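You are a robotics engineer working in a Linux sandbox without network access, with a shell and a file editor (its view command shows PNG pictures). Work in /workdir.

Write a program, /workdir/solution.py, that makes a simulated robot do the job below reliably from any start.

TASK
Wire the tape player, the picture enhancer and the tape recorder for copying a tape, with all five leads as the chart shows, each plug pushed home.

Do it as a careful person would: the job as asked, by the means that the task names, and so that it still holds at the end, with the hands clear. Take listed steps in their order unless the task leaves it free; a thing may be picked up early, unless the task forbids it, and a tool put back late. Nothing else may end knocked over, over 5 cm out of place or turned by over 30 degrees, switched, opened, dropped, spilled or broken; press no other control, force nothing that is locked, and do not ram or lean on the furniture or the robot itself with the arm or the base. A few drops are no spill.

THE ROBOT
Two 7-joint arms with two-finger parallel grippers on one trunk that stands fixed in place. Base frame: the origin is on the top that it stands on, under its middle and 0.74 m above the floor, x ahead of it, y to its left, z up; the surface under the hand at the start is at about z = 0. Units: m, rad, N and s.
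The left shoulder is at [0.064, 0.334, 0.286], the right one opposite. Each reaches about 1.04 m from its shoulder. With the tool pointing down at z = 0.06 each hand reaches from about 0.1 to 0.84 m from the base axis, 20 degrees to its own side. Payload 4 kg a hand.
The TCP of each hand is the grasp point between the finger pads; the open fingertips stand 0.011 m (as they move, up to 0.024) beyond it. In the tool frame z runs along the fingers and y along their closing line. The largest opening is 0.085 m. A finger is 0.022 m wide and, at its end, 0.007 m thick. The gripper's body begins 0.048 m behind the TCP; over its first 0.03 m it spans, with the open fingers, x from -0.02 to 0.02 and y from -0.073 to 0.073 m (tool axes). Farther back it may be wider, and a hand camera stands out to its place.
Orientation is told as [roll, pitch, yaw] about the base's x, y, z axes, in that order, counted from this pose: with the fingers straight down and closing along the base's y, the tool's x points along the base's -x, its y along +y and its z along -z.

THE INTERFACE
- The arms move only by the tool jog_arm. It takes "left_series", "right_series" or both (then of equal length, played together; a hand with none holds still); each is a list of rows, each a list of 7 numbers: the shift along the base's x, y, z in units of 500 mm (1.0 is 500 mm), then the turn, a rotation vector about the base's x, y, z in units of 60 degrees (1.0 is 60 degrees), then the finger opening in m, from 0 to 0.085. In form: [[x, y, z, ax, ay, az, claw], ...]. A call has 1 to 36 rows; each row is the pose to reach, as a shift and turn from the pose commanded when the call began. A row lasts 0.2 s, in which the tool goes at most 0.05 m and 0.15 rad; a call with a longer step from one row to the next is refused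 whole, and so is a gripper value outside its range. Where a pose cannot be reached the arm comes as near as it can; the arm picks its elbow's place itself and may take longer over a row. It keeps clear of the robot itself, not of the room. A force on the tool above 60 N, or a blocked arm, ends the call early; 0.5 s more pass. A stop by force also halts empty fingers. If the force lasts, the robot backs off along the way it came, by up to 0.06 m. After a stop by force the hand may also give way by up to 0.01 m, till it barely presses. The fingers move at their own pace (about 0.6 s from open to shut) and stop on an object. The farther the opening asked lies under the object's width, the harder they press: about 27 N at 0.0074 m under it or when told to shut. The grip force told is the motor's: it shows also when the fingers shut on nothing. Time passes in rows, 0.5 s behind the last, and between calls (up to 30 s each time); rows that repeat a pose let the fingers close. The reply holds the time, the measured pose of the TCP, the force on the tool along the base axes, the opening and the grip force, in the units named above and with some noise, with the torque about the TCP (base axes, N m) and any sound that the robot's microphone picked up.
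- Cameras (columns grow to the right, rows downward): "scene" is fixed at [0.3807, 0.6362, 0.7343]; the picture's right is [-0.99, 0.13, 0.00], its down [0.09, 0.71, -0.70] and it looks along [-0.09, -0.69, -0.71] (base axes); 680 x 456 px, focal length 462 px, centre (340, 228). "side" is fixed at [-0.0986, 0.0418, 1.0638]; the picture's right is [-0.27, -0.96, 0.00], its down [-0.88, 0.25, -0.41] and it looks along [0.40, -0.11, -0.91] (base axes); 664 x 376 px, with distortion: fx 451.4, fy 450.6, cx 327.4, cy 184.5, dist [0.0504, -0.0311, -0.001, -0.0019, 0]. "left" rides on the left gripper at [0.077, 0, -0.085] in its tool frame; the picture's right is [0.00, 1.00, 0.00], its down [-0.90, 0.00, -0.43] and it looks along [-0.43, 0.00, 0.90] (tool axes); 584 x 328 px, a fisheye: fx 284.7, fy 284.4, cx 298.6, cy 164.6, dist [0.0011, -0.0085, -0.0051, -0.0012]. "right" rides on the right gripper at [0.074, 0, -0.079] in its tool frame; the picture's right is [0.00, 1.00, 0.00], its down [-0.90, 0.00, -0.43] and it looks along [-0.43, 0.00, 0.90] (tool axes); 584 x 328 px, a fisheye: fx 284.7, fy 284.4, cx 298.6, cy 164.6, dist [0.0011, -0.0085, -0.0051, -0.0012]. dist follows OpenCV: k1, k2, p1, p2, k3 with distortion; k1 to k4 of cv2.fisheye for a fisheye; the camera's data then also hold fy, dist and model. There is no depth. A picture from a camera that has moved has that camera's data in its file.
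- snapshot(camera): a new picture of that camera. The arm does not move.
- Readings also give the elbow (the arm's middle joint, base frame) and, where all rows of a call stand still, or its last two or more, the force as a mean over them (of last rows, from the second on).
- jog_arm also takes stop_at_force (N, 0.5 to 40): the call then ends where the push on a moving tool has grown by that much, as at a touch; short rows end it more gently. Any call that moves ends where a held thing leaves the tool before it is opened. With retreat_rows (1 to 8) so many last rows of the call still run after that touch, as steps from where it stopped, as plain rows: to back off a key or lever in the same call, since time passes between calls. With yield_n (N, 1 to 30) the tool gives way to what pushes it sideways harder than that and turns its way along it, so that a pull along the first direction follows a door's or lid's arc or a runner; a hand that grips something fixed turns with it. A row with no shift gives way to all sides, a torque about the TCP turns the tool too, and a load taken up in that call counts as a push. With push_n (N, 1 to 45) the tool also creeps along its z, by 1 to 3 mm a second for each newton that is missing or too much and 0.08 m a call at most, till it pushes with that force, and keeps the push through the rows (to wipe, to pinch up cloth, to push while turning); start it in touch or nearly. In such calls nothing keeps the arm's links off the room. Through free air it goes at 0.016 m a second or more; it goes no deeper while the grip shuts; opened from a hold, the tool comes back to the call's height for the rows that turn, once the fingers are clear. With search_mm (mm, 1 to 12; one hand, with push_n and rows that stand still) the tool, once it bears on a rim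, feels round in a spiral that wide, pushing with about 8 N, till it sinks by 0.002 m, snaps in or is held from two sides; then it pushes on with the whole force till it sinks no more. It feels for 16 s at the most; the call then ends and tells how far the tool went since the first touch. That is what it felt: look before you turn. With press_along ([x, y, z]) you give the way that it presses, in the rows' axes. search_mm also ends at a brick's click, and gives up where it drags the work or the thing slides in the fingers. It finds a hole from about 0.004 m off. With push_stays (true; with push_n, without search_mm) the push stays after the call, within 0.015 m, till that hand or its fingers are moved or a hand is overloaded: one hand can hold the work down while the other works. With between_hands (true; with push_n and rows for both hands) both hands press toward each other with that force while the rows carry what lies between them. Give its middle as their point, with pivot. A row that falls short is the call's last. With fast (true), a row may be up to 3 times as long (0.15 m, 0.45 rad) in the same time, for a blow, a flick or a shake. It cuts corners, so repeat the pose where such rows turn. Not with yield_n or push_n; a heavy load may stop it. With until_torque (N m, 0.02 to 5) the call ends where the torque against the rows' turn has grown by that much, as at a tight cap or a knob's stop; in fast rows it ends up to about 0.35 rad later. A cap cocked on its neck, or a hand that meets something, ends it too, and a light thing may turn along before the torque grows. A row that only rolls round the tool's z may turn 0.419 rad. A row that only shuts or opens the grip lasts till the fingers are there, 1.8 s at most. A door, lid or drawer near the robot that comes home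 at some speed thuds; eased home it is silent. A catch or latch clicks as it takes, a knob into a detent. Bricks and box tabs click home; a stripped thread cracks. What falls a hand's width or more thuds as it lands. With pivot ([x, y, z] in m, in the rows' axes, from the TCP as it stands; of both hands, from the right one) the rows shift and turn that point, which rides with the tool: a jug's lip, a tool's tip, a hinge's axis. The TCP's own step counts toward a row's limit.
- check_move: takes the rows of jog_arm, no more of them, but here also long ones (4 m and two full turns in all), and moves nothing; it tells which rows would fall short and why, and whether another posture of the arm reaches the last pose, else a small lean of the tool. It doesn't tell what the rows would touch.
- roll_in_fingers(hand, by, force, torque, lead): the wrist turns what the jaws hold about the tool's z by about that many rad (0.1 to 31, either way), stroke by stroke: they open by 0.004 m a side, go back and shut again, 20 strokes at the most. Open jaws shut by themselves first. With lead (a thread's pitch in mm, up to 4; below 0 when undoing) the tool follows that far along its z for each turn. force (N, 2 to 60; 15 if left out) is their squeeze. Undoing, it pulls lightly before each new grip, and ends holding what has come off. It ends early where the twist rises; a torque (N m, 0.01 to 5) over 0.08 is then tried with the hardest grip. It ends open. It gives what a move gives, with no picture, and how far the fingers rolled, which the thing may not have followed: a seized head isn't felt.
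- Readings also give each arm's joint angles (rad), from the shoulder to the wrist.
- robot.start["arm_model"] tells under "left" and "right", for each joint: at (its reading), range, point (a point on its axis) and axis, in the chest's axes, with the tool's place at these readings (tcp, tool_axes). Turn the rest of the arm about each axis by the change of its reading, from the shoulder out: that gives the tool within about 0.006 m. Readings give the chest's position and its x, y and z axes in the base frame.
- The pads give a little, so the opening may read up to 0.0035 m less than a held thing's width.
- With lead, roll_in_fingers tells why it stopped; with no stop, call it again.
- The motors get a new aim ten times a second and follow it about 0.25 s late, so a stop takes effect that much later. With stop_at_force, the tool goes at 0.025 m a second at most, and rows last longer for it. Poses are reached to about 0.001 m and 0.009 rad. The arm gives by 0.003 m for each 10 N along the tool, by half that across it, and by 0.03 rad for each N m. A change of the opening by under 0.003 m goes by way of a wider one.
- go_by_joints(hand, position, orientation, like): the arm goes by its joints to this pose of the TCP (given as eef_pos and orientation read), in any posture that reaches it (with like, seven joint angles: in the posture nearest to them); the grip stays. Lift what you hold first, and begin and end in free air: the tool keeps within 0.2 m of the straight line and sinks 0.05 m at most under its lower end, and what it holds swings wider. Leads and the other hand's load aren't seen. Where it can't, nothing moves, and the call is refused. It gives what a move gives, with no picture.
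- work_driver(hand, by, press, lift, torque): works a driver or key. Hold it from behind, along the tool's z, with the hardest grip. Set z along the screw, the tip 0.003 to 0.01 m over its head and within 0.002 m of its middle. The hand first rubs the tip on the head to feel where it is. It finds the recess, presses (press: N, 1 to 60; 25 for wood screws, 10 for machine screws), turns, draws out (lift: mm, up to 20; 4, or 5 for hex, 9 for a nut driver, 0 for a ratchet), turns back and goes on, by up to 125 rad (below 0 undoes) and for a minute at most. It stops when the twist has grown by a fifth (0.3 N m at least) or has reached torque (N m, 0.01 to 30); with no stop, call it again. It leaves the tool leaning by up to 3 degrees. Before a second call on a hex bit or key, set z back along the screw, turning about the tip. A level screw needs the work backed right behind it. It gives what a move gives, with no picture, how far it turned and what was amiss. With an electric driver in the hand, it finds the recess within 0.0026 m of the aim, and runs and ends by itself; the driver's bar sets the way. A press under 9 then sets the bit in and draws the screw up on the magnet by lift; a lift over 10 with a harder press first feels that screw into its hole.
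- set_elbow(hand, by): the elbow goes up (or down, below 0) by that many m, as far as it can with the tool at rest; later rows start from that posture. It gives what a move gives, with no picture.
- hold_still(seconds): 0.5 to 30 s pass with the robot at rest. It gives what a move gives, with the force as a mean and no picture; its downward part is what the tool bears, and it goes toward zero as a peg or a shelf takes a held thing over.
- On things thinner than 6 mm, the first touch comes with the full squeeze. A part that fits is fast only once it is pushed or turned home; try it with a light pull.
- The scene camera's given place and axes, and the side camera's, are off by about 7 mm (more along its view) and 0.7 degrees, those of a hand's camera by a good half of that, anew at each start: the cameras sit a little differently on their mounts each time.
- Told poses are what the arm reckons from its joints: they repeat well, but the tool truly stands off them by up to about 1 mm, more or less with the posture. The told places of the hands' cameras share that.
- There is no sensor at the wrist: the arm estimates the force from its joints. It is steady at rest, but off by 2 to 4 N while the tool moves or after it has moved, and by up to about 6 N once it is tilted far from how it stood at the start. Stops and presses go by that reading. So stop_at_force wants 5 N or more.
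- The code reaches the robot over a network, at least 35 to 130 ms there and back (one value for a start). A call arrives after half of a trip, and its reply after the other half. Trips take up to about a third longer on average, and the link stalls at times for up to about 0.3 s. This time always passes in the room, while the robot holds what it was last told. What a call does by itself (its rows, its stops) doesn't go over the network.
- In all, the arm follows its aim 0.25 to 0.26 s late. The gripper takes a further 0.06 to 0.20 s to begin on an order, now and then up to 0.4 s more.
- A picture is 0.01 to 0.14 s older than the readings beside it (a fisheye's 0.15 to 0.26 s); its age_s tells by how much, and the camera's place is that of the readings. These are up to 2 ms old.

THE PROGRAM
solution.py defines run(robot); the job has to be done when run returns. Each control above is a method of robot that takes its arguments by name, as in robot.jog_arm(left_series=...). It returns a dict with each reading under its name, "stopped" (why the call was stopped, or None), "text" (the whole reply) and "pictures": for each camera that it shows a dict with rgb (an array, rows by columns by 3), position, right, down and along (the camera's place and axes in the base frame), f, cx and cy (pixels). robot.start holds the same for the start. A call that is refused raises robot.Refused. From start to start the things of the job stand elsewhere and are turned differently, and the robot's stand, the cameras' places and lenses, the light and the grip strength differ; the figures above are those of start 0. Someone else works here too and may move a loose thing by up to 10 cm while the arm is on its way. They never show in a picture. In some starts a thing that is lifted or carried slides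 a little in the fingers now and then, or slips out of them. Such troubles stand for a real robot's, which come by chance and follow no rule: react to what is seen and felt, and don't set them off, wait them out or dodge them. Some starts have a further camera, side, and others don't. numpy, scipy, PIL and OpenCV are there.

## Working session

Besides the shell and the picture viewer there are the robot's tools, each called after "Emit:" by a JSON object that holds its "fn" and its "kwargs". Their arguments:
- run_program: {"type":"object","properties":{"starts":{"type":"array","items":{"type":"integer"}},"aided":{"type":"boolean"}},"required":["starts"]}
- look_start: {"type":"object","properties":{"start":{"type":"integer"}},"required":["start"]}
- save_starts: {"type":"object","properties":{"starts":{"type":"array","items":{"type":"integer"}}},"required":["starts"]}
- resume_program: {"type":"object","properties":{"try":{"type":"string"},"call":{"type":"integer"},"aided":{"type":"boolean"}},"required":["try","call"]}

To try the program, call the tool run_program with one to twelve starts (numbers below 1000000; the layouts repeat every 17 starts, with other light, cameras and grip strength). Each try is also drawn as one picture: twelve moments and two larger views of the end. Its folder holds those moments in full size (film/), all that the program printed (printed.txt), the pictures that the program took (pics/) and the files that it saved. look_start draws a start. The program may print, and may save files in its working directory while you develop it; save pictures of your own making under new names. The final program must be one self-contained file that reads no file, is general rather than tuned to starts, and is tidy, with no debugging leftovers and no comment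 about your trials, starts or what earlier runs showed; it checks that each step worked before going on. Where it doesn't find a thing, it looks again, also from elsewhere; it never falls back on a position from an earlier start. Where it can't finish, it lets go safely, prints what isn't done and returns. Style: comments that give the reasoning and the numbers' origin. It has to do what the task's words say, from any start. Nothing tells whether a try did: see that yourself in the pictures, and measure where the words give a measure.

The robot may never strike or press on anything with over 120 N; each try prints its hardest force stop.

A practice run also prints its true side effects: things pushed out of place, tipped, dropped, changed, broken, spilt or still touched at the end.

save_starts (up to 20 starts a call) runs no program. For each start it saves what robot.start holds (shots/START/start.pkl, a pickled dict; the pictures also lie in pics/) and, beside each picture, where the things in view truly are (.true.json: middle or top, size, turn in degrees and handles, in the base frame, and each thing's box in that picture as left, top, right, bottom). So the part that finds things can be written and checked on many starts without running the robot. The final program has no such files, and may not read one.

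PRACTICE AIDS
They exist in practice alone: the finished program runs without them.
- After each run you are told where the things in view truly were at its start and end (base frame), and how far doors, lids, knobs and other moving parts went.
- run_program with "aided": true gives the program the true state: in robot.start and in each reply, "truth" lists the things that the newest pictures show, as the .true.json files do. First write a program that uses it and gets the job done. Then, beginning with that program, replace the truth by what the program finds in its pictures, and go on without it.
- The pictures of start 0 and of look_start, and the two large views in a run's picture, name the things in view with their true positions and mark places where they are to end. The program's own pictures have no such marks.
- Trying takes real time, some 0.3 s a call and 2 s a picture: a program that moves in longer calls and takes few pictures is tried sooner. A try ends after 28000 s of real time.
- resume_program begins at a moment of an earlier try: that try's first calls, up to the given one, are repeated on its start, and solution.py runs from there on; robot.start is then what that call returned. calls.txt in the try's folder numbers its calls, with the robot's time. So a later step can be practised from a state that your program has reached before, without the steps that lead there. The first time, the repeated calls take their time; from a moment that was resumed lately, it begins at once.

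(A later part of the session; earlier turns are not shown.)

View /workdir/tmp/a.png

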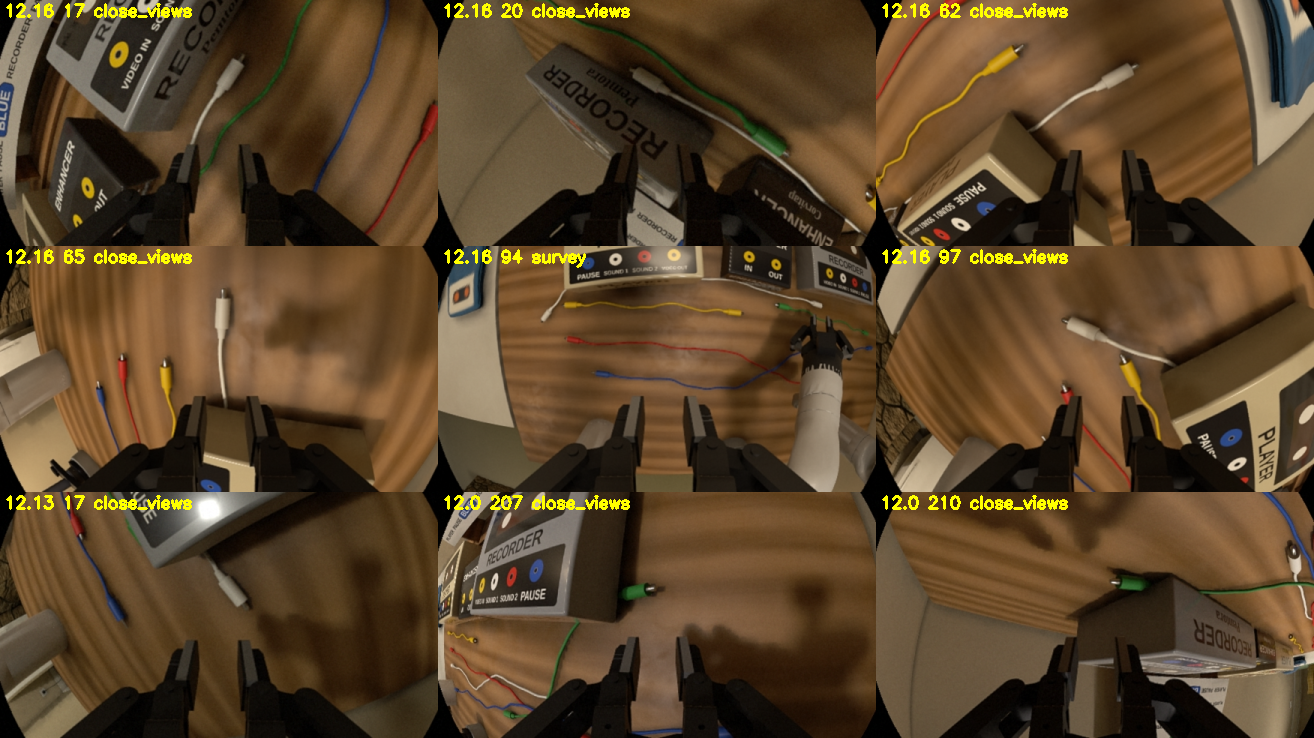

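```bash
cd /workdir && wc -l src/*.py && cat src/00_head.py src/10_geom.py src/20_arm.py
```

```text
    48 src/00_head.py
    95 src/10_geom.py
   126 src/20_arm.py
    86 src/30_view.py
   205 src/40_sockets.py
   228 src/50_leads.py
   392 src/60_body.py
   364 src/70_plan.py
   379 src/80_job.py
  1923 total
"""Wires the tape player, the picture enhancer and the tape recorder as the chart shows."""
import functools
import itertools
import re
from dataclasses import dataclass, replace

import cv2
import numpy as np
from scipy import ndimage
from scipy.spatial import cKDTree
from scipy.spatial.transform import Rotation

HANDS = ("left", "right")
OTHER = {"left": "right", "right": "left"}
EX, EY, EZ = np.eye(3)
FINGERS_DOWN = np.diag([-1.0, 1.0, -1.0])  # the tool's axes at orientation [0, 0, 0]

# The chart, line by line: the lead's colour and the two sockets that it joins.
CHART = {
    "yellow": (("player", "VIDEO OUT"), ("enhancer", "IN")),
    "green": (("enhancer", "OUT"), ("recorder", "VIDEO IN")),
    "white": (("player", "SOUND 1"), ("recorder", "SOUND 1")),
    "red": (("player", "SOUND 2"), ("recorder", "SOUND 2")),
    "blue": (("player", "PAUSE"), ("recorder", "PAUSE")),
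}
LEAD_OF = {socket: colour for colour, pair in CHART.items() for socket in pair}
PARTNER = {a: b for pair in CHART.values() for a, b in (pair, pair[::-1])}

# The devices as measured (m): depth, width and height; and for each labelled socket the colour
# of its ring and how far it lies to the left of the middle. All sockets are holes in the top.
DEVICES = {
    "player": ((0.19, 0.25, 0.075), {"PAUSE": ("blue", 0.075), "SOUND 1": ("white", 0.025),
                                     "SOUND 2": ("red", -0.025), "VIDEO OUT": ("yellow", -0.075)}),
    "recorder": ((0.19, 0.25, 0.075), {"VIDEO IN": ("yellow", 0.075), "SOUND 1": ("white", 0.025),
                                       "SOUND 2": ("red", -0.025), "PAUSE": ("blue", -0.075)}),
    "enhancer": ((0.12, 0.14, 0.060), {"IN": ("yellow", 0.03), "OUT": ("yellow", -0.03)}),
}
SOCKET_INSET = 0.040   # from a device's front to its row of sockets
RING_RADIUS = 0.011

# The leads as measured (m). A plug is a pin, a barrel, whose face comes to sit on the device,
# and a tapering sleeve from which the cable leaves.
CABLE_LENGTH = {"yellow": 0.30, "green": 0.30, "white": 0.62, "red": 0.62, "blue": 0.76}
PIN_LENGTH = {"yellow": 0.010, "green": 0.010, "white": 0.010, "red": 0.010, "blue": 0.014}
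CABLE_RADIUS = 0.002
BARREL_RADIUS = 0.0065
BARREL_LENGTH = 0.026
PLUG_LENGTH = 0.038    # barrel and sleeve


# ---------------------------------------------------------------------------------------------
# Geometry
# ---------------------------------------------------------------------------------------------

def norm(v):
    return np.linalg.norm(v, axis=-1)


def unit(v):
    v = np.asarray(v, float)
    return v / np.maximum(norm(v), 1e-12)[..., None]


def turn(rotvec):
    return Rotation.from_rotvec(rotvec).as_matrix()


def rotvec(matrix):
    return Rotation.from_matrix(matrix).as_rotvec()


def level(angle):
    """The level direction at this angle from the base's x."""
    return np.stack([np.cos(angle), np.sin(angle), np.zeros_like(angle)], -1)


def heading(v):
    return np.arctan2(v[1], v[0])


def wrap(angle):
    return (angle + np.pi) % (2 * np.pi) - np.pi


def ramp(value, zero, one):
    """0 at `zero`, 1 at `one`, linear in between and flat outside."""
    return np.clip((value - zero) / (one - zero), 0, 1)


def pose(position, axes):
    result = np.eye(4)
    result[:3, :3], result[:3, 3] = axes, position
    return result


def aligned(position, along, up):
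    """The pose with its x along one direction and its z as near as can be to the other."""
    across = unit(np.cross(up, along))
    return pose(position, np.c_[along, across, np.cross(along, across)])


def shifted(frame, shift):
    return pose(frame[:3, 3] + shift, frame[:3, :3])


def outward(frame, points):
    """Points given in a frame, in the frame's parent."""
    return np.asarray(points) @ frame[:3, :3].T + frame[:3, 3]


def carried(frames, points):
    """The same for many frames at once."""
    frames = np.asarray(frames)
    return frames[..., None, :3, 3] + points @ np.swapaxes(frames[..., :3, :3], -1, -2)


def inward(frame, points):
    """Points given in a frame's parent, in the frame."""
    return (np.asarray(points) - frame[:3, 3]) @ frame[:3, :3]


def steps_through(poses, step=0.048, angle=0.14):
    """Poses from the first (left out) through all others, in steps that a row allows."""
    result = []
    for a, b in zip(poses, poses[1:]):
        shift, swing = b[:3, 3] - a[:3, 3], rotvec(b[:3, :3] @ a[:3, :3].T)
        count = int(max(1, np.ceil(norm(shift) / step), np.ceil(norm(swing) / angle)))
        shares = np.arange(1, count + 1)[:, None] / count
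        result += map(pose, a[:3, 3] + shares * shift, turn(shares * swing) @ a[:3, :3])
    return result


def box_distance(points, half):
    """Signed distance from a box that is centred on the origin."""
    x, y, z = (np.abs(points[..., i]) - half[i] for i in range(3))
    outside = np.sqrt(np.maximum(x, 0) ** 2 + np.maximum(y, 0) ** 2 + np.maximum(z, 0) ** 2)
    return outside + np.minimum(np.maximum(np.maximum(x, y), z), 0)


def segment_distance(points, a, b):
    a, b = np.asarray(a, float), np.asarray(b, float)
    share = np.clip((points - a) @ (b - a) / max((b - a) @ (b - a), 1e-12), 0, 1)
    return norm(points - a - share[..., None] * (b - a))


# ---------------------------------------------------------------------------------------------
# The robot's shape and kinematics
# ---------------------------------------------------------------------------------------------

PAD_END = 0.0238       # how far the nearly shut fingertips stand beyond the TCP
PAD_HALF = 0.011       # half a finger's width
WRIST = (0, 0, -0.30)  # the wrist joint, in tool axes


@functools.cache
def hand_balls(gap):
    """The nearly shut hand as balls (x, y, z, radius) in tool axes, after its outline."""
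    balls = []
    for sx, sy in itertools.product((-1, 1), (-1, 1)):
        balls += [(sx * x, sy * y, z, r) for x, y, z, r in (
            (0.0080, gap / 2 + 0.0035, 0.0205, 0.0037),        # fingertip
            (0.0060, gap / 2 + 0.0060, 0.0110, 0.0065),        # finger
            (0.0060, gap / 2 + 0.0060, -0.0020, 0.0068),
            (0.0080, gap / 2 + 0.0080, -0.0200, 0.0100),       # its two hinges
            (0.0050, gap / 2 + 0.0230, -0.0250, 0.0100),
            (0.0080, gap / 2 + 0.0060, -0.0400, 0.0120),       # inner link
            (0.0030, gap / 4 + 0.0350, -0.0470, 0.0130),       # outer link
            (0.0030, gap / 6 + 0.0490, -0.0680, 0.0140))]      # knuckle
    for sy in (-1, 1):
        balls += [(0.0, sy * (gap / 2 + 0.0035), 0.0203, 0.0037),   # middle of the fingertip
                  (0.0, sy * 0.022, -0.072, 0.024),            # palm
                  (-0.042, sy * 0.010, -0.094, 0.016),         # box on the back of the hand
                  (-0.042, sy * 0.010, -0.110, 0.016),
                  (0.063, sy * 0.030, -0.153, 0.022)]          # housing on the wrist
    balls += [(0.063, 0.0, -0.153, 0.022), (0.080, 0.0, -0.097, 0.026)]   # ... and the camera
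    balls += [(0.0, 0.0, z, 0.041) for z in (-0.115, -0.15, -0.185, -0.22)]
    return np.array(balls)


# The same, coarsely, for keeping well away from things.
HAND_HULL = np.array([(0, 0, -0.21, 0.043), (0, 0, -0.16, 0.043), (-0.008, 0, -0.11, 0.05),
                      (0.058, 0.022, -0.153, 0.03), (0.058, -0.022, -0.153, 0.03),
                      (0.08, 0, -0.097, 0.027), (0, 0.04, -0.06, 0.035), (0, -0.04, -0.06, 0.035),
                      (0, 0, -0.005, 0.03)])


class Arm:
    """One arm's kinematics, for many postures at a time."""

    # The links as balls: (joints before it, between which joints, share of the way, radius).
    LINKS = ([(1, 0, 1, s, 0.052) for s in (-0.9, -0.45, 0.0, 0.45)] + [(1, 0, 1, 1.0, 0.072)]
             + [(2, 1, 3, s, 0.058) for s in (0.2, 0.35, 0.5, 0.65, 0.8)] + [(3, 1, 3, 1.0, 0.072)]
             + [(4, 3, 5, s, 0.052) for s in (0.25, 0.45, 0.65, 0.82)] + [(5, 3, 5, 1.0, 0.058)]
             + [(6, 5, 6, 0.3, 0.045)])
    COLUMN = 5   # so many of these balls make up the column that carries the shoulder

    def __init__(self, model, chest):
        self.at = np.array(model["at"])
        self.low, self.high = np.array(model["range"]).T
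        self.points = outward(chest, model["point"])
        self.axes = unit(np.array(model["axis"]) @ chest[:3, :3].T)
        self.tool = chest @ pose(model["tcp"], turn(rotvec(np.array(model["tool_axes"]).T)))
        self.skew = np.array([np.cross(np.eye(3), a) for a in self.axes])
        self.radii = np.array([link[4] for link in self.LINKS])

    def forward(self, q):
        """For postures q (n x 7): a point on each joint's axis, the axes and the tool's pose."""
        n = len(q)
        axes, origin = np.tile(np.eye(3), (n, 1, 1)), np.zeros((n, 3))
        points, directions = np.empty((n, 7, 3)), np.empty((n, 7, 3))
        for i in range(7):
            points[:, i], directions[:, i] = axes @ self.points[i] + origin, axes @ self.axes[i]
            angle, k = (q[:, i] - self.at[i])[:, None, None], self.skew[i]
            axes = axes @ (np.eye(3) + np.sin(angle) * k + (1 - np.cos(angle)) * (k @ k))
            origin = points[:, i] - axes @ self.points[i]
        tool = np.tile(np.eye(4), (n, 1, 1))
        tool[:, :3, :3], tool[:, :3, 3] = axes @ self.tool[:3, :3], axes @ self.tool[:3, 3] + origin
        return points, directions, tool

    def follow(self, q, goal, rounds):
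        """Goes toward the goal poses with the least joint motion, as the real arm does.
        Gives the postures and what is left to go."""
        goal = np.broadcast_to(goal, (len(q), 4, 4))
        for done in range(rounds + 1):
            points, directions, tool = self.forward(q)
            swing = 0.5 * np.cross(tool[:, :3, :3], goal[:, :3, :3], axis=1).sum(2)
            error = np.concatenate([goal[:, :3, 3] - tool[:, :3, 3], 0.3 * swing], 1)
            if done == rounds:
                return q, np.abs(tool - goal).max((1, 2))
            jac = np.concatenate([np.cross(directions, tool[:, None, :3, 3] - points),
                                  0.3 * directions], 2)
            gram = jac.transpose(0, 2, 1) @ jac + 1e-5 * np.eye(6)
            step = (jac @ np.linalg.solve(gram, error[..., None]))[..., 0]
            q = q + step / np.maximum(1, np.abs(step).max(1, keepdims=True) / 0.5)

    def slack(self, q):
        """How far the joint that is nearest to its end is from it."""
        return np.minimum(q - self.low, self.high - q).min(-1)

    def wrist(self, tools):
        return tools[..., :3, 3] - tools[..., :3, 2] * norm(self.tool[:3, 3] - self.points[5])

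    def span(self, tools):
        """From the shoulder to the wrist; the elbow's range allows 0.28 to 0.73 m."""
        return norm(self.wrist(np.asarray(tools)) - self.points[1])

    def postures(self, goals):
        """Postures with the elbow up that reach the goals: (index of the goal, posture)."""
        seeds = []
        for goal in goals:
            facing = heading(self.wrist(goal) - self.points[0]) * np.sign(self.axes[0][2])
            seeds += [(facing + swivel, 0.5 + 0.2 * abs(swivel), 1.3 * swivel, 1.7, roll, bend, 0)
                      for swivel in (-1.3, -0.8, -0.4, 0, 0.4, 0.8, 1.3)
                      for roll, bend in ((0, 1.0), (0, -0.8), (1.5, 1.0), (-1.5, 1.0))]
        index = np.repeat(np.arange(len(goals)), len(seeds) // len(goals))
        q, goals = np.array(seeds), np.array(goals)[index]
        _, directions, tool = self.forward(q)
        q[:, 6] = np.arctan2((np.cross(tool[:, :3, 1], goals[:, :3, 1]) * directions[:, 6]).sum(1),
                             (tool[:, :3, 1] * goals[:, :3, 1]).sum(1))
        q, left = self.follow(q, goals, 14)
        q = wrap(q)
        good = (left < 1e-3) & (self.slack(q) > 0)
        index, q = index[good], q[good]
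        _, distinct = np.unique(np.c_[index, np.round(q / 0.5)], axis=0, return_index=True)
        return index[distinct], q[distinct]

    def link_centres(self, points):
        return np.stack([points[:, a] + s * (points[:, b] - points[:, a])
                         for _, a, b, s, _ in self.LINKS], 1)
```

```bash
cd /workdir && cat src/60_body.py
```

```text
# ---------------------------------------------------------------------------------------------
# Moving without touching
# ---------------------------------------------------------------------------------------------

READY_GAP = 0.024      # empty hands stay nearly shut: so they are slim and hide little
JOINT_SLACK = 0.10     # rad; nearer to a joint's end the arm swings its elbow on its own
JOINT_WEIGHT = np.array([1.5, 2, 1.5, 1.5, 1, 1, 0.8])   # big joints swing more of the arm
PARKED = np.array([0, -0.2, 0, 0.8, 0, 1.85, 0])         # arm upright, hand 0.7 m high


class Setback(Exception):
    """A step did not work; the caller looks afresh and tries again."""


def joint_line(*corners):
    return np.concatenate([np.linspace(a, b, int(np.abs(b - a).max() / 0.04) + 2)
                           for a, b in zip(corners, corners[1:])])


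class Room:
    """What the arms must keep off."""

    def __init__(self, devices, columns):
        self.devices, self.columns = devices, columns
        # The table is square to the robot and stands in a corner, with the row of devices in
        # the middle of its 1.25 m width. The chart on its stand is right behind them.
        middle = np.mean([d.place[:2] for d in devices.values()], 0)
        self.wall = middle[1] - 0.60
        self.back = middle[0] + 0.20
        self.table = np.array([[0.0, self.wall], [self.back, middle[1] + 0.60]])
        self.seated = {}    # the sockets with a plug in them, and the way that its cable leans
        self.chart = np.array([middle[0] + 0.19, middle[1], 0.0])

    def furniture(self, points):
        """Distance from the walls (a lamp hangs high on the back one), the chart and the robot's
        own camera mast with its foot and head."""
        return np.minimum.reduce([
            points[..., 1] - self.wall, self.back - 0.15 * ramp(points[..., 2], 0.55, 0.75) - points[..., 0],
            box_distance(points - self.chart, (0.06, 0.25, 0.38)),
            box_distance(points - [-0.025, 0, 0], (0.10, 0.045, 0.115)),
            segment_distance(points, (-0.01, 0, 0.11), (-0.17, 0, 0.73)) - 0.025,
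            norm(points - [-0.14, 0, 0.83]) - 0.10])

    def socket(self, socket):
        return self.devices[socket[0]].socket(socket[1])

    def front(self, socket):
        return -self.devices[socket[0]].frame[:3, 0]

    def support(self, points):
        """The height of the table or device top that lies under each point."""
        return np.maximum.reduce([d.size[2] * d.covers(points) for d in self.devices.values()])

    def hides(self, eye, points):
        """Whether a device stands between the eye and each point."""
        hidden = np.zeros(np.shape(points)[:-1], bool)
        for device, share in itertools.product(self.devices.values(), (0.5, 1)):
            way = (share * device.size[2] - points[..., 2]) / (eye[2] - points[..., 2])
            hidden |= (way > 0) & device.covers(points + way[..., None] * (eye - points))
        return hidden

    def in_sight(self, eye, point):
        """Whether a plug at the point shows whole from the eye."""
        return self.work(point + np.outer(np.linspace(0.15, 1, 30), eye - point)).min() > 0.008

    def behind_seated_plug(self, eye, point, colour):
        return any(segment_distance(self.socket(socket) + np.outer([0.005, 0.015, 0.025], EZ), eye, point).min() < 0.009
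                   for socket in CHART[colour] if socket in self.seated)

    def arches(self, points):
        """Distance from where the cables of seated plugs are likely to be. A cable rises about
        0.065 m over its plug before it bends down; between two plugs, a short one stands as an
        arch and a long one sags."""
        curves = [np.full((4, 3), -1.0)]
        for colour, pair in CHART.items():
            tails = [self.socket(s) + PLUG_LENGTH * EZ for s in pair if s in self.seated]
            for tail, way in zip(tails, (self.seated[s] for s in pair if s in self.seated)):
                curves.append(tail + np.outer([0, 0.085, 0.085, 0], EZ) + np.outer([0, 0, 0.06, 0.08], way))
            if len(tails) == 2:
                rise = (0.17 if CABLE_LENGTH[colour] < 0.4 else 0.02) * EZ
                curves.append([tails[0], tails[0] + rise, tails[1] + rise, tails[1]])
        t = np.linspace(0, 1, 24)[:, None]
        bezier = [1, 3, 3, 1] * t ** np.arange(4) * (1 - t) ** np.arange(4)[::-1]
        return cKDTree((bezier @ np.array(curves)).reshape(-1, 3)).query(points, distance_upper_bound=0.1)[0].clip(0, 0.1)

    def canopy(self, points):
        """Distance from all the room that those cables may take up, whichever way they lean."""
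        distance = np.ones(np.shape(points)[:-1])
        for pair in CHART.values():
            feet = [self.socket(socket) for socket in pair if socket in self.seated]
            if len(feet) == 2:
                distance = np.minimum(distance, segment_distance(points, *feet) - 0.115)
            elif feet:
                distance = np.minimum(distance, norm(points - feet[0] * [1, 1, 0]) - 0.2)
        return distance

    def work(self, points):
        """Distance from what the hands work close to: the table, the devices, the plugs that
        stand in them, and the columns on which the arms stand."""
        distances = [points[..., 2]] + [d.distance(points) for d in self.devices.values()]
        distances += [segment_distance(points, foot, foot + 0.16 * EZ) - 0.056 for foot in self.columns]
        for foot in map(self.socket, self.seated):
            distances.append(segment_distance(points, foot, foot + (PLUG_LENGTH - 0.004) * EZ) - BARREL_RADIUS)
        return np.minimum.reduce(distances)


class Body:
    """The robot: its readings, its cameras, and moves that are checked before they are made."""

    def __init__(self, robot):
        self.robot, self.reading = robot, robot.start
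        chest = pose(robot.start["chest position"], np.eye(3))   # the trunk is fixed and upright
        self.arms = {h: Arm(robot.start["arm_model"][h], chest) for h in HANDS}
        self.cameras = {h: Camera(h) for h in HANDS}
        self.opening = {h: READY_GAP for h in HANDS}
        self.first_views = [View(robot.start["pictures"][h], self.cameras[h], self.in_view(h)) for h in HANDS]
        self.told_mount = {h: np.linalg.inv(self.tool(h)) @ view.told
                           for h, view in zip(HANDS, self.first_views)}
        self.room = self.tracker = None
        self.snaps = self.pops = 0
        self.bracing = None   # the hand that holds a device in place
        self.random = np.random.default_rng(0)

    def call(self, control, **arguments):
        try:
            reply = getattr(self.robot, control)(**arguments)
        except self.robot.Refused as refusal:
            raise Setback(f"the robot refused: {refusal}")
        # A plug snaps as it comes home, and pops as it leaves its seat.
        heard = " ".join(re.findall(r"heard:.*", reply["text"]))
        self.snaps, self.pops = self.snaps + heard.count("snap"), self.pops + heard.count("pop")
        return reply

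    def tool(self, hand):
        axes = Rotation.from_euler("xyz", self.reading[hand + "_orientation"]).as_matrix()
        return pose(self.reading[hand + "_eef_pos"], axes @ FINGERS_DOWN)

    def joints(self, hand):
        return np.array(self.reading[hand + "_joint angles"])

    def gap(self, hand):
        return self.reading[hand + "_finger_gap"]

    def force(self, hand):
        return np.array(self.reading.get(hand + "_mean force", self.reading[hand + "_wrist_force"]))

    # Checks

    def shape(self, hand, q):
        """The whole arm as balls, the hand coarsely: centres for each posture, and radii."""
        arm = self.arms[hand]
        points, _, tool = arm.forward(q)
        return (np.concatenate([arm.link_centres(points), carried(tool, HAND_HULL[:, :3])], 1),
                np.r_[arm.radii, HAND_HULL[:, 3]])

    def spare(self, hand, q, other=None):
        """For each posture, the room that is left beyond a safe distance from the furniture,
        from the other arm (at posture `other`) and from the arm's own column; and the same for
        the links above the hand from the table and the devices. Below 0 the posture won't do."""
        centres, radii = self.shape(hand, q)
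        links, column = len(Arm.LINKS), Arm.COLUMN
        if other is None:
            other = self.joints(OTHER[hand])
        rival, _ = self.shape(OTHER[hand], other[None])
        moving, size = centres[:, column:], radii[column:]
        squares = (moving ** 2).sum(-1)[..., None] + (rival[0] ** 2).sum(-1) - 2 * moving @ rival[0].T
        between = np.sqrt(np.abs(squares)) - size[:, None] - radii
        own = (norm(centres[:, links - 2:, None] - centres[:, None, :column + 2])
               - radii[links - 2:, None] - radii[:column + 2])
        for distances in (between, own):   # near the columns, the hand's fine shape is checked
            distances[:, -len(HAND_HULL):, :3] += 0.03
        return np.minimum.reduce([
            (self.room.furniture(moving) - size).min(1) - 0.018,
            (self.room.work(centres[:, column:links]) - radii[column:links]).min(1) - 0.008,
            between.min((1, 2)) - 0.025, own.min((1, 2)) - 0.02,
            0.2 * (self.arms[hand].slack(q) - JOINT_SLACK)])

    def headroom(self, tools):
        """How much more than a safe height hands at these poses have over the work."""
        centres = carried(tools, HAND_HULL[:, :3])
        return (np.minimum(self.room.work(centres) - 0.04, self.room.canopy(centres)) - HAND_HULL[:, 3]).min(-1)

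    def aloft(self, tool):
        """The pose straight above this one that has a safe height."""
        raised = [shifted(tool, rise * EZ) for rise in np.arange(0.03, 0.28, 0.02)]
        return raised[np.argmax(np.r_[self.headroom(raised)[:-1] > 0, True])]

    def spare_aloft(self, hand, q, other=None):
        return np.minimum(self.spare(hand, q, other), self.headroom(self.arms[hand].forward(q)[2]))

    def clearance(self, tools, balls):
        """For hands at these poses, with their fine shape: the least distance from the work,
        and how deep they reach into the arches. The fingertips may come down onto a surface,
        so they count as 4 mm higher than they are."""
        centres = carried(tools, balls[:, :3])
        centres[..., 2] += 0.004 * (balls[:, 2] > 0.005)
        return ((self.room.work(centres) - balls[:, 3]).min(-1),
                np.maximum(balls[:, 3] + 0.005 - self.room.arches(centres), 0).max(-1))

    def rehearse(self, hand, q, paths, other=None):
        """Follows each path of poses from its posture: the least room to spare on it."""
        least = np.full(len(q), np.inf)
        q, alive = q.copy(), np.arange(len(q))
        for k in range(max(map(len, paths), default=0)):
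            alive = np.array([i for i in alive if k < len(paths[i]) and least[i] > -0.03], int)
            if not len(alive):
                break
            q[alive], left = self.arms[hand].follow(q[alive], np.array([paths[i][k] for i in alive]), 2)
            spare = np.where(left < 0.003, self.spare(hand, q[alive], other), -1)
            least[alive] = np.minimum(least[alive], spare)
        return least

    # Moves

    def jog(self, hand, path, **options):
        """Plays the poses as rows. They are told from the measured pose, so that the arm's
        small standing error is taken out as well."""
        here = self.tool(hand)
        for first in range(0, len(path), 36):
            part = path[first:first + 36]
            rows = [[*(p[:3, 3] - here[:3, 3]) / 0.5,
                     *rotvec(p[:3, :3] @ here[:3, :3].T) / np.radians(60), self.opening[hand]]
                    for p in part]
            self.reading = self.call("jog_arm", **{hand + "_series": np.array(rows).tolist()}, **options)
            if self.reading["stopped"]:
                break
            here = part[-1]
        return self.reading["stopped"]

    def move(self, hand, *poses, step=0.045, **options):
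        """Goes through the poses on straight lines; ends at rest, ready for a picture."""
        path = steps_through([self.tool(hand), *poses], step)
        q = self.joints(hand)[None]
        # Plans keep the safe distances; the real arm may use up a part of them.
        if self.rehearse(hand, q, [path])[0] < min(self.spare(hand, q)[0] - 0.003, -0.012):
            raise Setback("the arm has no room for that move")
        stopped = self.jog(hand, path + path[-1:], **options)
        if not options and (stopped or np.abs(self.tool(hand) - path[-1]).max() > 0.03):
            raise Setback(f"the {hand} arm did not get there ({stopped})")
        return stopped

    def grip(self, hand, opening):
        self.opening[hand] = opening
        self.jog(hand, [self.tool(hand)] * 2)

    def clear_way(self, hand, line):
        """Whether the arm stays in free air on this close-set line of postures. An end that is
        itself near to something may be left or reached, no more."""
        spare = self.spare_aloft(hand, line)
        gone = np.r_[0, np.cumsum(np.abs(np.diff(line, axis=0)).max(1))]
        allowed = np.minimum(min(0, spare[0]) * ramp(gone, 0.64, 0.32),
                             min(0, spare[-1]) * ramp(gone[-1] - gone, 0.64, 0.32))
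        return (spare >= allowed - 0.003).all()

    def route(self, hand, goals):
        """Postures that lead on clear straight lines of the joints to one of the goals, the
        earlier the better."""
        arm, first = self.arms[hand], self.joints(hand)

        def clear(*corners):
            return self.clear_way(hand, joint_line(first, *corners))

        def raised(q):
            return arm.follow(q[None], shifted(arm.forward(q[None])[2][0], 0.12 * EZ), 4)[0][0]

        for goal in goals:
            if clear(goal):
                return [goal]
        for goal in goals:
            a, b = raised(first), raised(goal)
            for vias in ([a], [b], [a, b]):
                if clear(*vias, goal):
                    return vias + [goal]
        for goal in goals[:3]:
            a, b = raised(first), raised(goal)
            vias = (a + (b - a) * self.random.uniform(0.2, 0.8, (1500, 1))
                    + self.random.normal(size=(1500, 7)) * self.random.uniform(0.1, 0.8, (1500, 1)))
            vias = vias[self.spare_aloft(hand, vias) > 0.01]
            effort = norm((vias - a) * JOINT_WEIGHT) + norm((vias - b) * JOINT_WEIGHT)
            for via in vias[np.argsort(effort)[:600:3]]:
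                for corners in ([via], [a, via, b]):
                    if clear(*corners, goal):
                        return corners + [goal]
        return None

    def reach(self, hand, *goals):
        """Goes to one of these postures; the other arm makes way if it has to."""
        free = [goal for goal in goals if self.spare(hand, goal[None])[0] > -0.002]
        route = self.route(hand, free)
        if route is None or len(route) > 1:
            self.park(OTHER[hand])
            route = self.route(hand, goals)
        if route is None:
            raise Setback(f"no clear way for the {hand} arm")
        self.travel(hand, route)

    def travel(self, hand, route):
        """Takes the empty hand along a route. Rows are twice as fast as go_by_joints, but leave
        the elbow to the arm: they serve for as long as it goes a clear way, as foreseen."""
        arm = self.arms[hand]
        goal, line = route[-1], joint_line(self.joints(hand), *route)
        tools = arm.forward(line)[2]
        swings = norm(rotvec(tools[1:, :3, :3] @ tools[:-1, :3, :3].transpose(0, 2, 1)))
        rows = np.r_[0, np.cumsum(np.maximum.reduce([norm(np.diff(tools[:, :3, 3], axis=0)) / 0.046,
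                                                     np.abs(np.diff(line, axis=0)).max(1) / 0.18,
                                                     swings / 0.135]))]
        marks = np.linspace(0, rows[-1], int(rows[-1]) + 2)[1:]
        path = list(arm.forward(np.array([np.interp(marks, rows, joint) for joint in line.T]).T)[2])
        foreseen = [self.joints(hand)]
        for tool in path:
            foreseen.append(arm.follow(foreseen[-1][None], tool, 3)[0][0])
        if np.abs(np.diff(foreseen, axis=0)).max() < 0.3 and self.clear_way(hand, joint_line(*foreseen, goal)):
            for part in np.array_split(np.arange(len(path)), len(path) // 20 + 1):
                if self.jog(hand, steps_through([self.tool(hand)] + [path[i] for i in part])):
                    raise Setback(f"the {hand} arm was stopped ({self.reading['stopped']})")
                if np.abs(self.joints(hand) - foreseen[part[-1] + 1]).max() > 0.2:
                    break
            if (np.abs(self.joints(hand) - goal).max() < 0.6
                    and np.abs(self.tool(hand) - path[-1]).max() < 0.03):
                return
            route = self.route(hand, [goal])
        self.go_by_joints(hand, route)

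    def go_by_joints(self, hand, route):
        while route:
            line = np.linspace(self.joints(hand), route[0], 13)
            tools = self.arms[hand].forward(line)[2]
            way = tools[:, :3, 3]
            # Beyond its bounds the robot would take a way of its own, unchecked here.
            if (segment_distance(way, way[0], way[-1]).max() > 0.12
                    or way[:, 2].min() < min(way[0, 2], way[-1, 2]) - 0.035):
                route.insert(0, line[6])
                continue
            target = route.pop(0)
            angles = Rotation.from_matrix(tools[-1, :3, :3] @ FINGERS_DOWN).as_euler("xyz")
            self.reading = self.call("go_by_joints", hand=hand, position=way[-1].tolist(),
                                     orientation=angles.tolist(), like=target.tolist())
            if self.reading["stopped"] or np.abs(self.joints(hand) - target).max() > 0.4:
                raise Setback(f"the {hand} arm did not get there ({self.reading['stopped']})")

    def in_view(self, hand):
        """The parts of the robot that may stand before this hand's camera, as balls."""
        fingers = hand_balls(self.gap(hand))
        own, radii = self.shape(hand, self.joints(hand)[None])
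        other, _ = self.shape(OTHER[hand], self.joints(OTHER[hand])[None])
        return np.r_[np.c_[outward(self.tool(hand), fingers[:, :3]), fingers[:, 3]],
                     np.c_[own[0], radii][:len(Arm.LINKS)], np.c_[other[0], radii]]

    def view(self, hand):
        picture = self.call("snapshot", camera=hand)["pictures"][hand]
        view = View(picture, self.cameras[hand], self.in_view(hand))
        if self.tracker:
            self.tracker.learn(view)
        return view

    def mount(self, hand):
        """The hand camera's pose in tool axes."""
        return self.told_mount[hand] @ self.cameras[hand].correction

    def park(self, hand):
        """Draws the arm up over its own column, where it is in nobody's way, if it can."""
        if hand != self.bracing and np.abs(self.joints(hand) - PARKED)[:6].max() > 0.1:
            goal = np.r_[PARKED[:6], np.clip(self.joints(hand)[6], -2, 2)]
            route = self.route(hand, [goal])
            if route and np.abs(self.tool(hand) - self.arms[hand].forward(goal[None])[2][0])[:3, 2:].max() > 0.03:
                self.travel(hand, route)

    def look_at(self, hand, target, eyes, tops=level(np.arange(0, 2 * np.pi, np.pi / 6))):
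        """A picture of the target from one of the places `eyes`, the one that is nearest for
        the arm; None if it reaches none. `tops` are the ways that the picture's top may point."""
        goals, arm, now = [], self.arms[hand], self.joints(hand)
        for eye, top in itertools.product(eyes, tops):
            along = unit(target - eye)
            right = unit(np.cross(along, top))
            # The fingers hide the picture's foot, so the target is put above its middle.
            axes = np.c_[right, np.cross(along, right), along] @ turn(-0.17 * EX)
            goals.append(pose(eye, axes) @ np.linalg.inv(self.mount(hand)))
        goals = [goal for goal, spare in zip(goals, self.headroom(np.reshape(goals, (-1, 4, 4)))) if spare > 0.003]
        if not goals:
            return None
        q, left = arm.follow(np.tile(now, (len(goals), 1)), np.array(goals), 14)
        q = q[(left < 1e-3) & (self.spare(hand, q, PARKED) > 0.01)]
        if len(q) < 3:
            q = np.r_[q, arm.postures(goals)[1]]
            q = q[self.spare(hand, q, PARKED) > 0.005]
        if not len(q):
            return None
        self.reach(hand, *q[np.argsort(norm((q - now) * JOINT_WEIGHT))[:6]])
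        self.jog(hand, [self.tool(hand)])   # a picture is up to 0.26 s old
        return self.view(hand)
```

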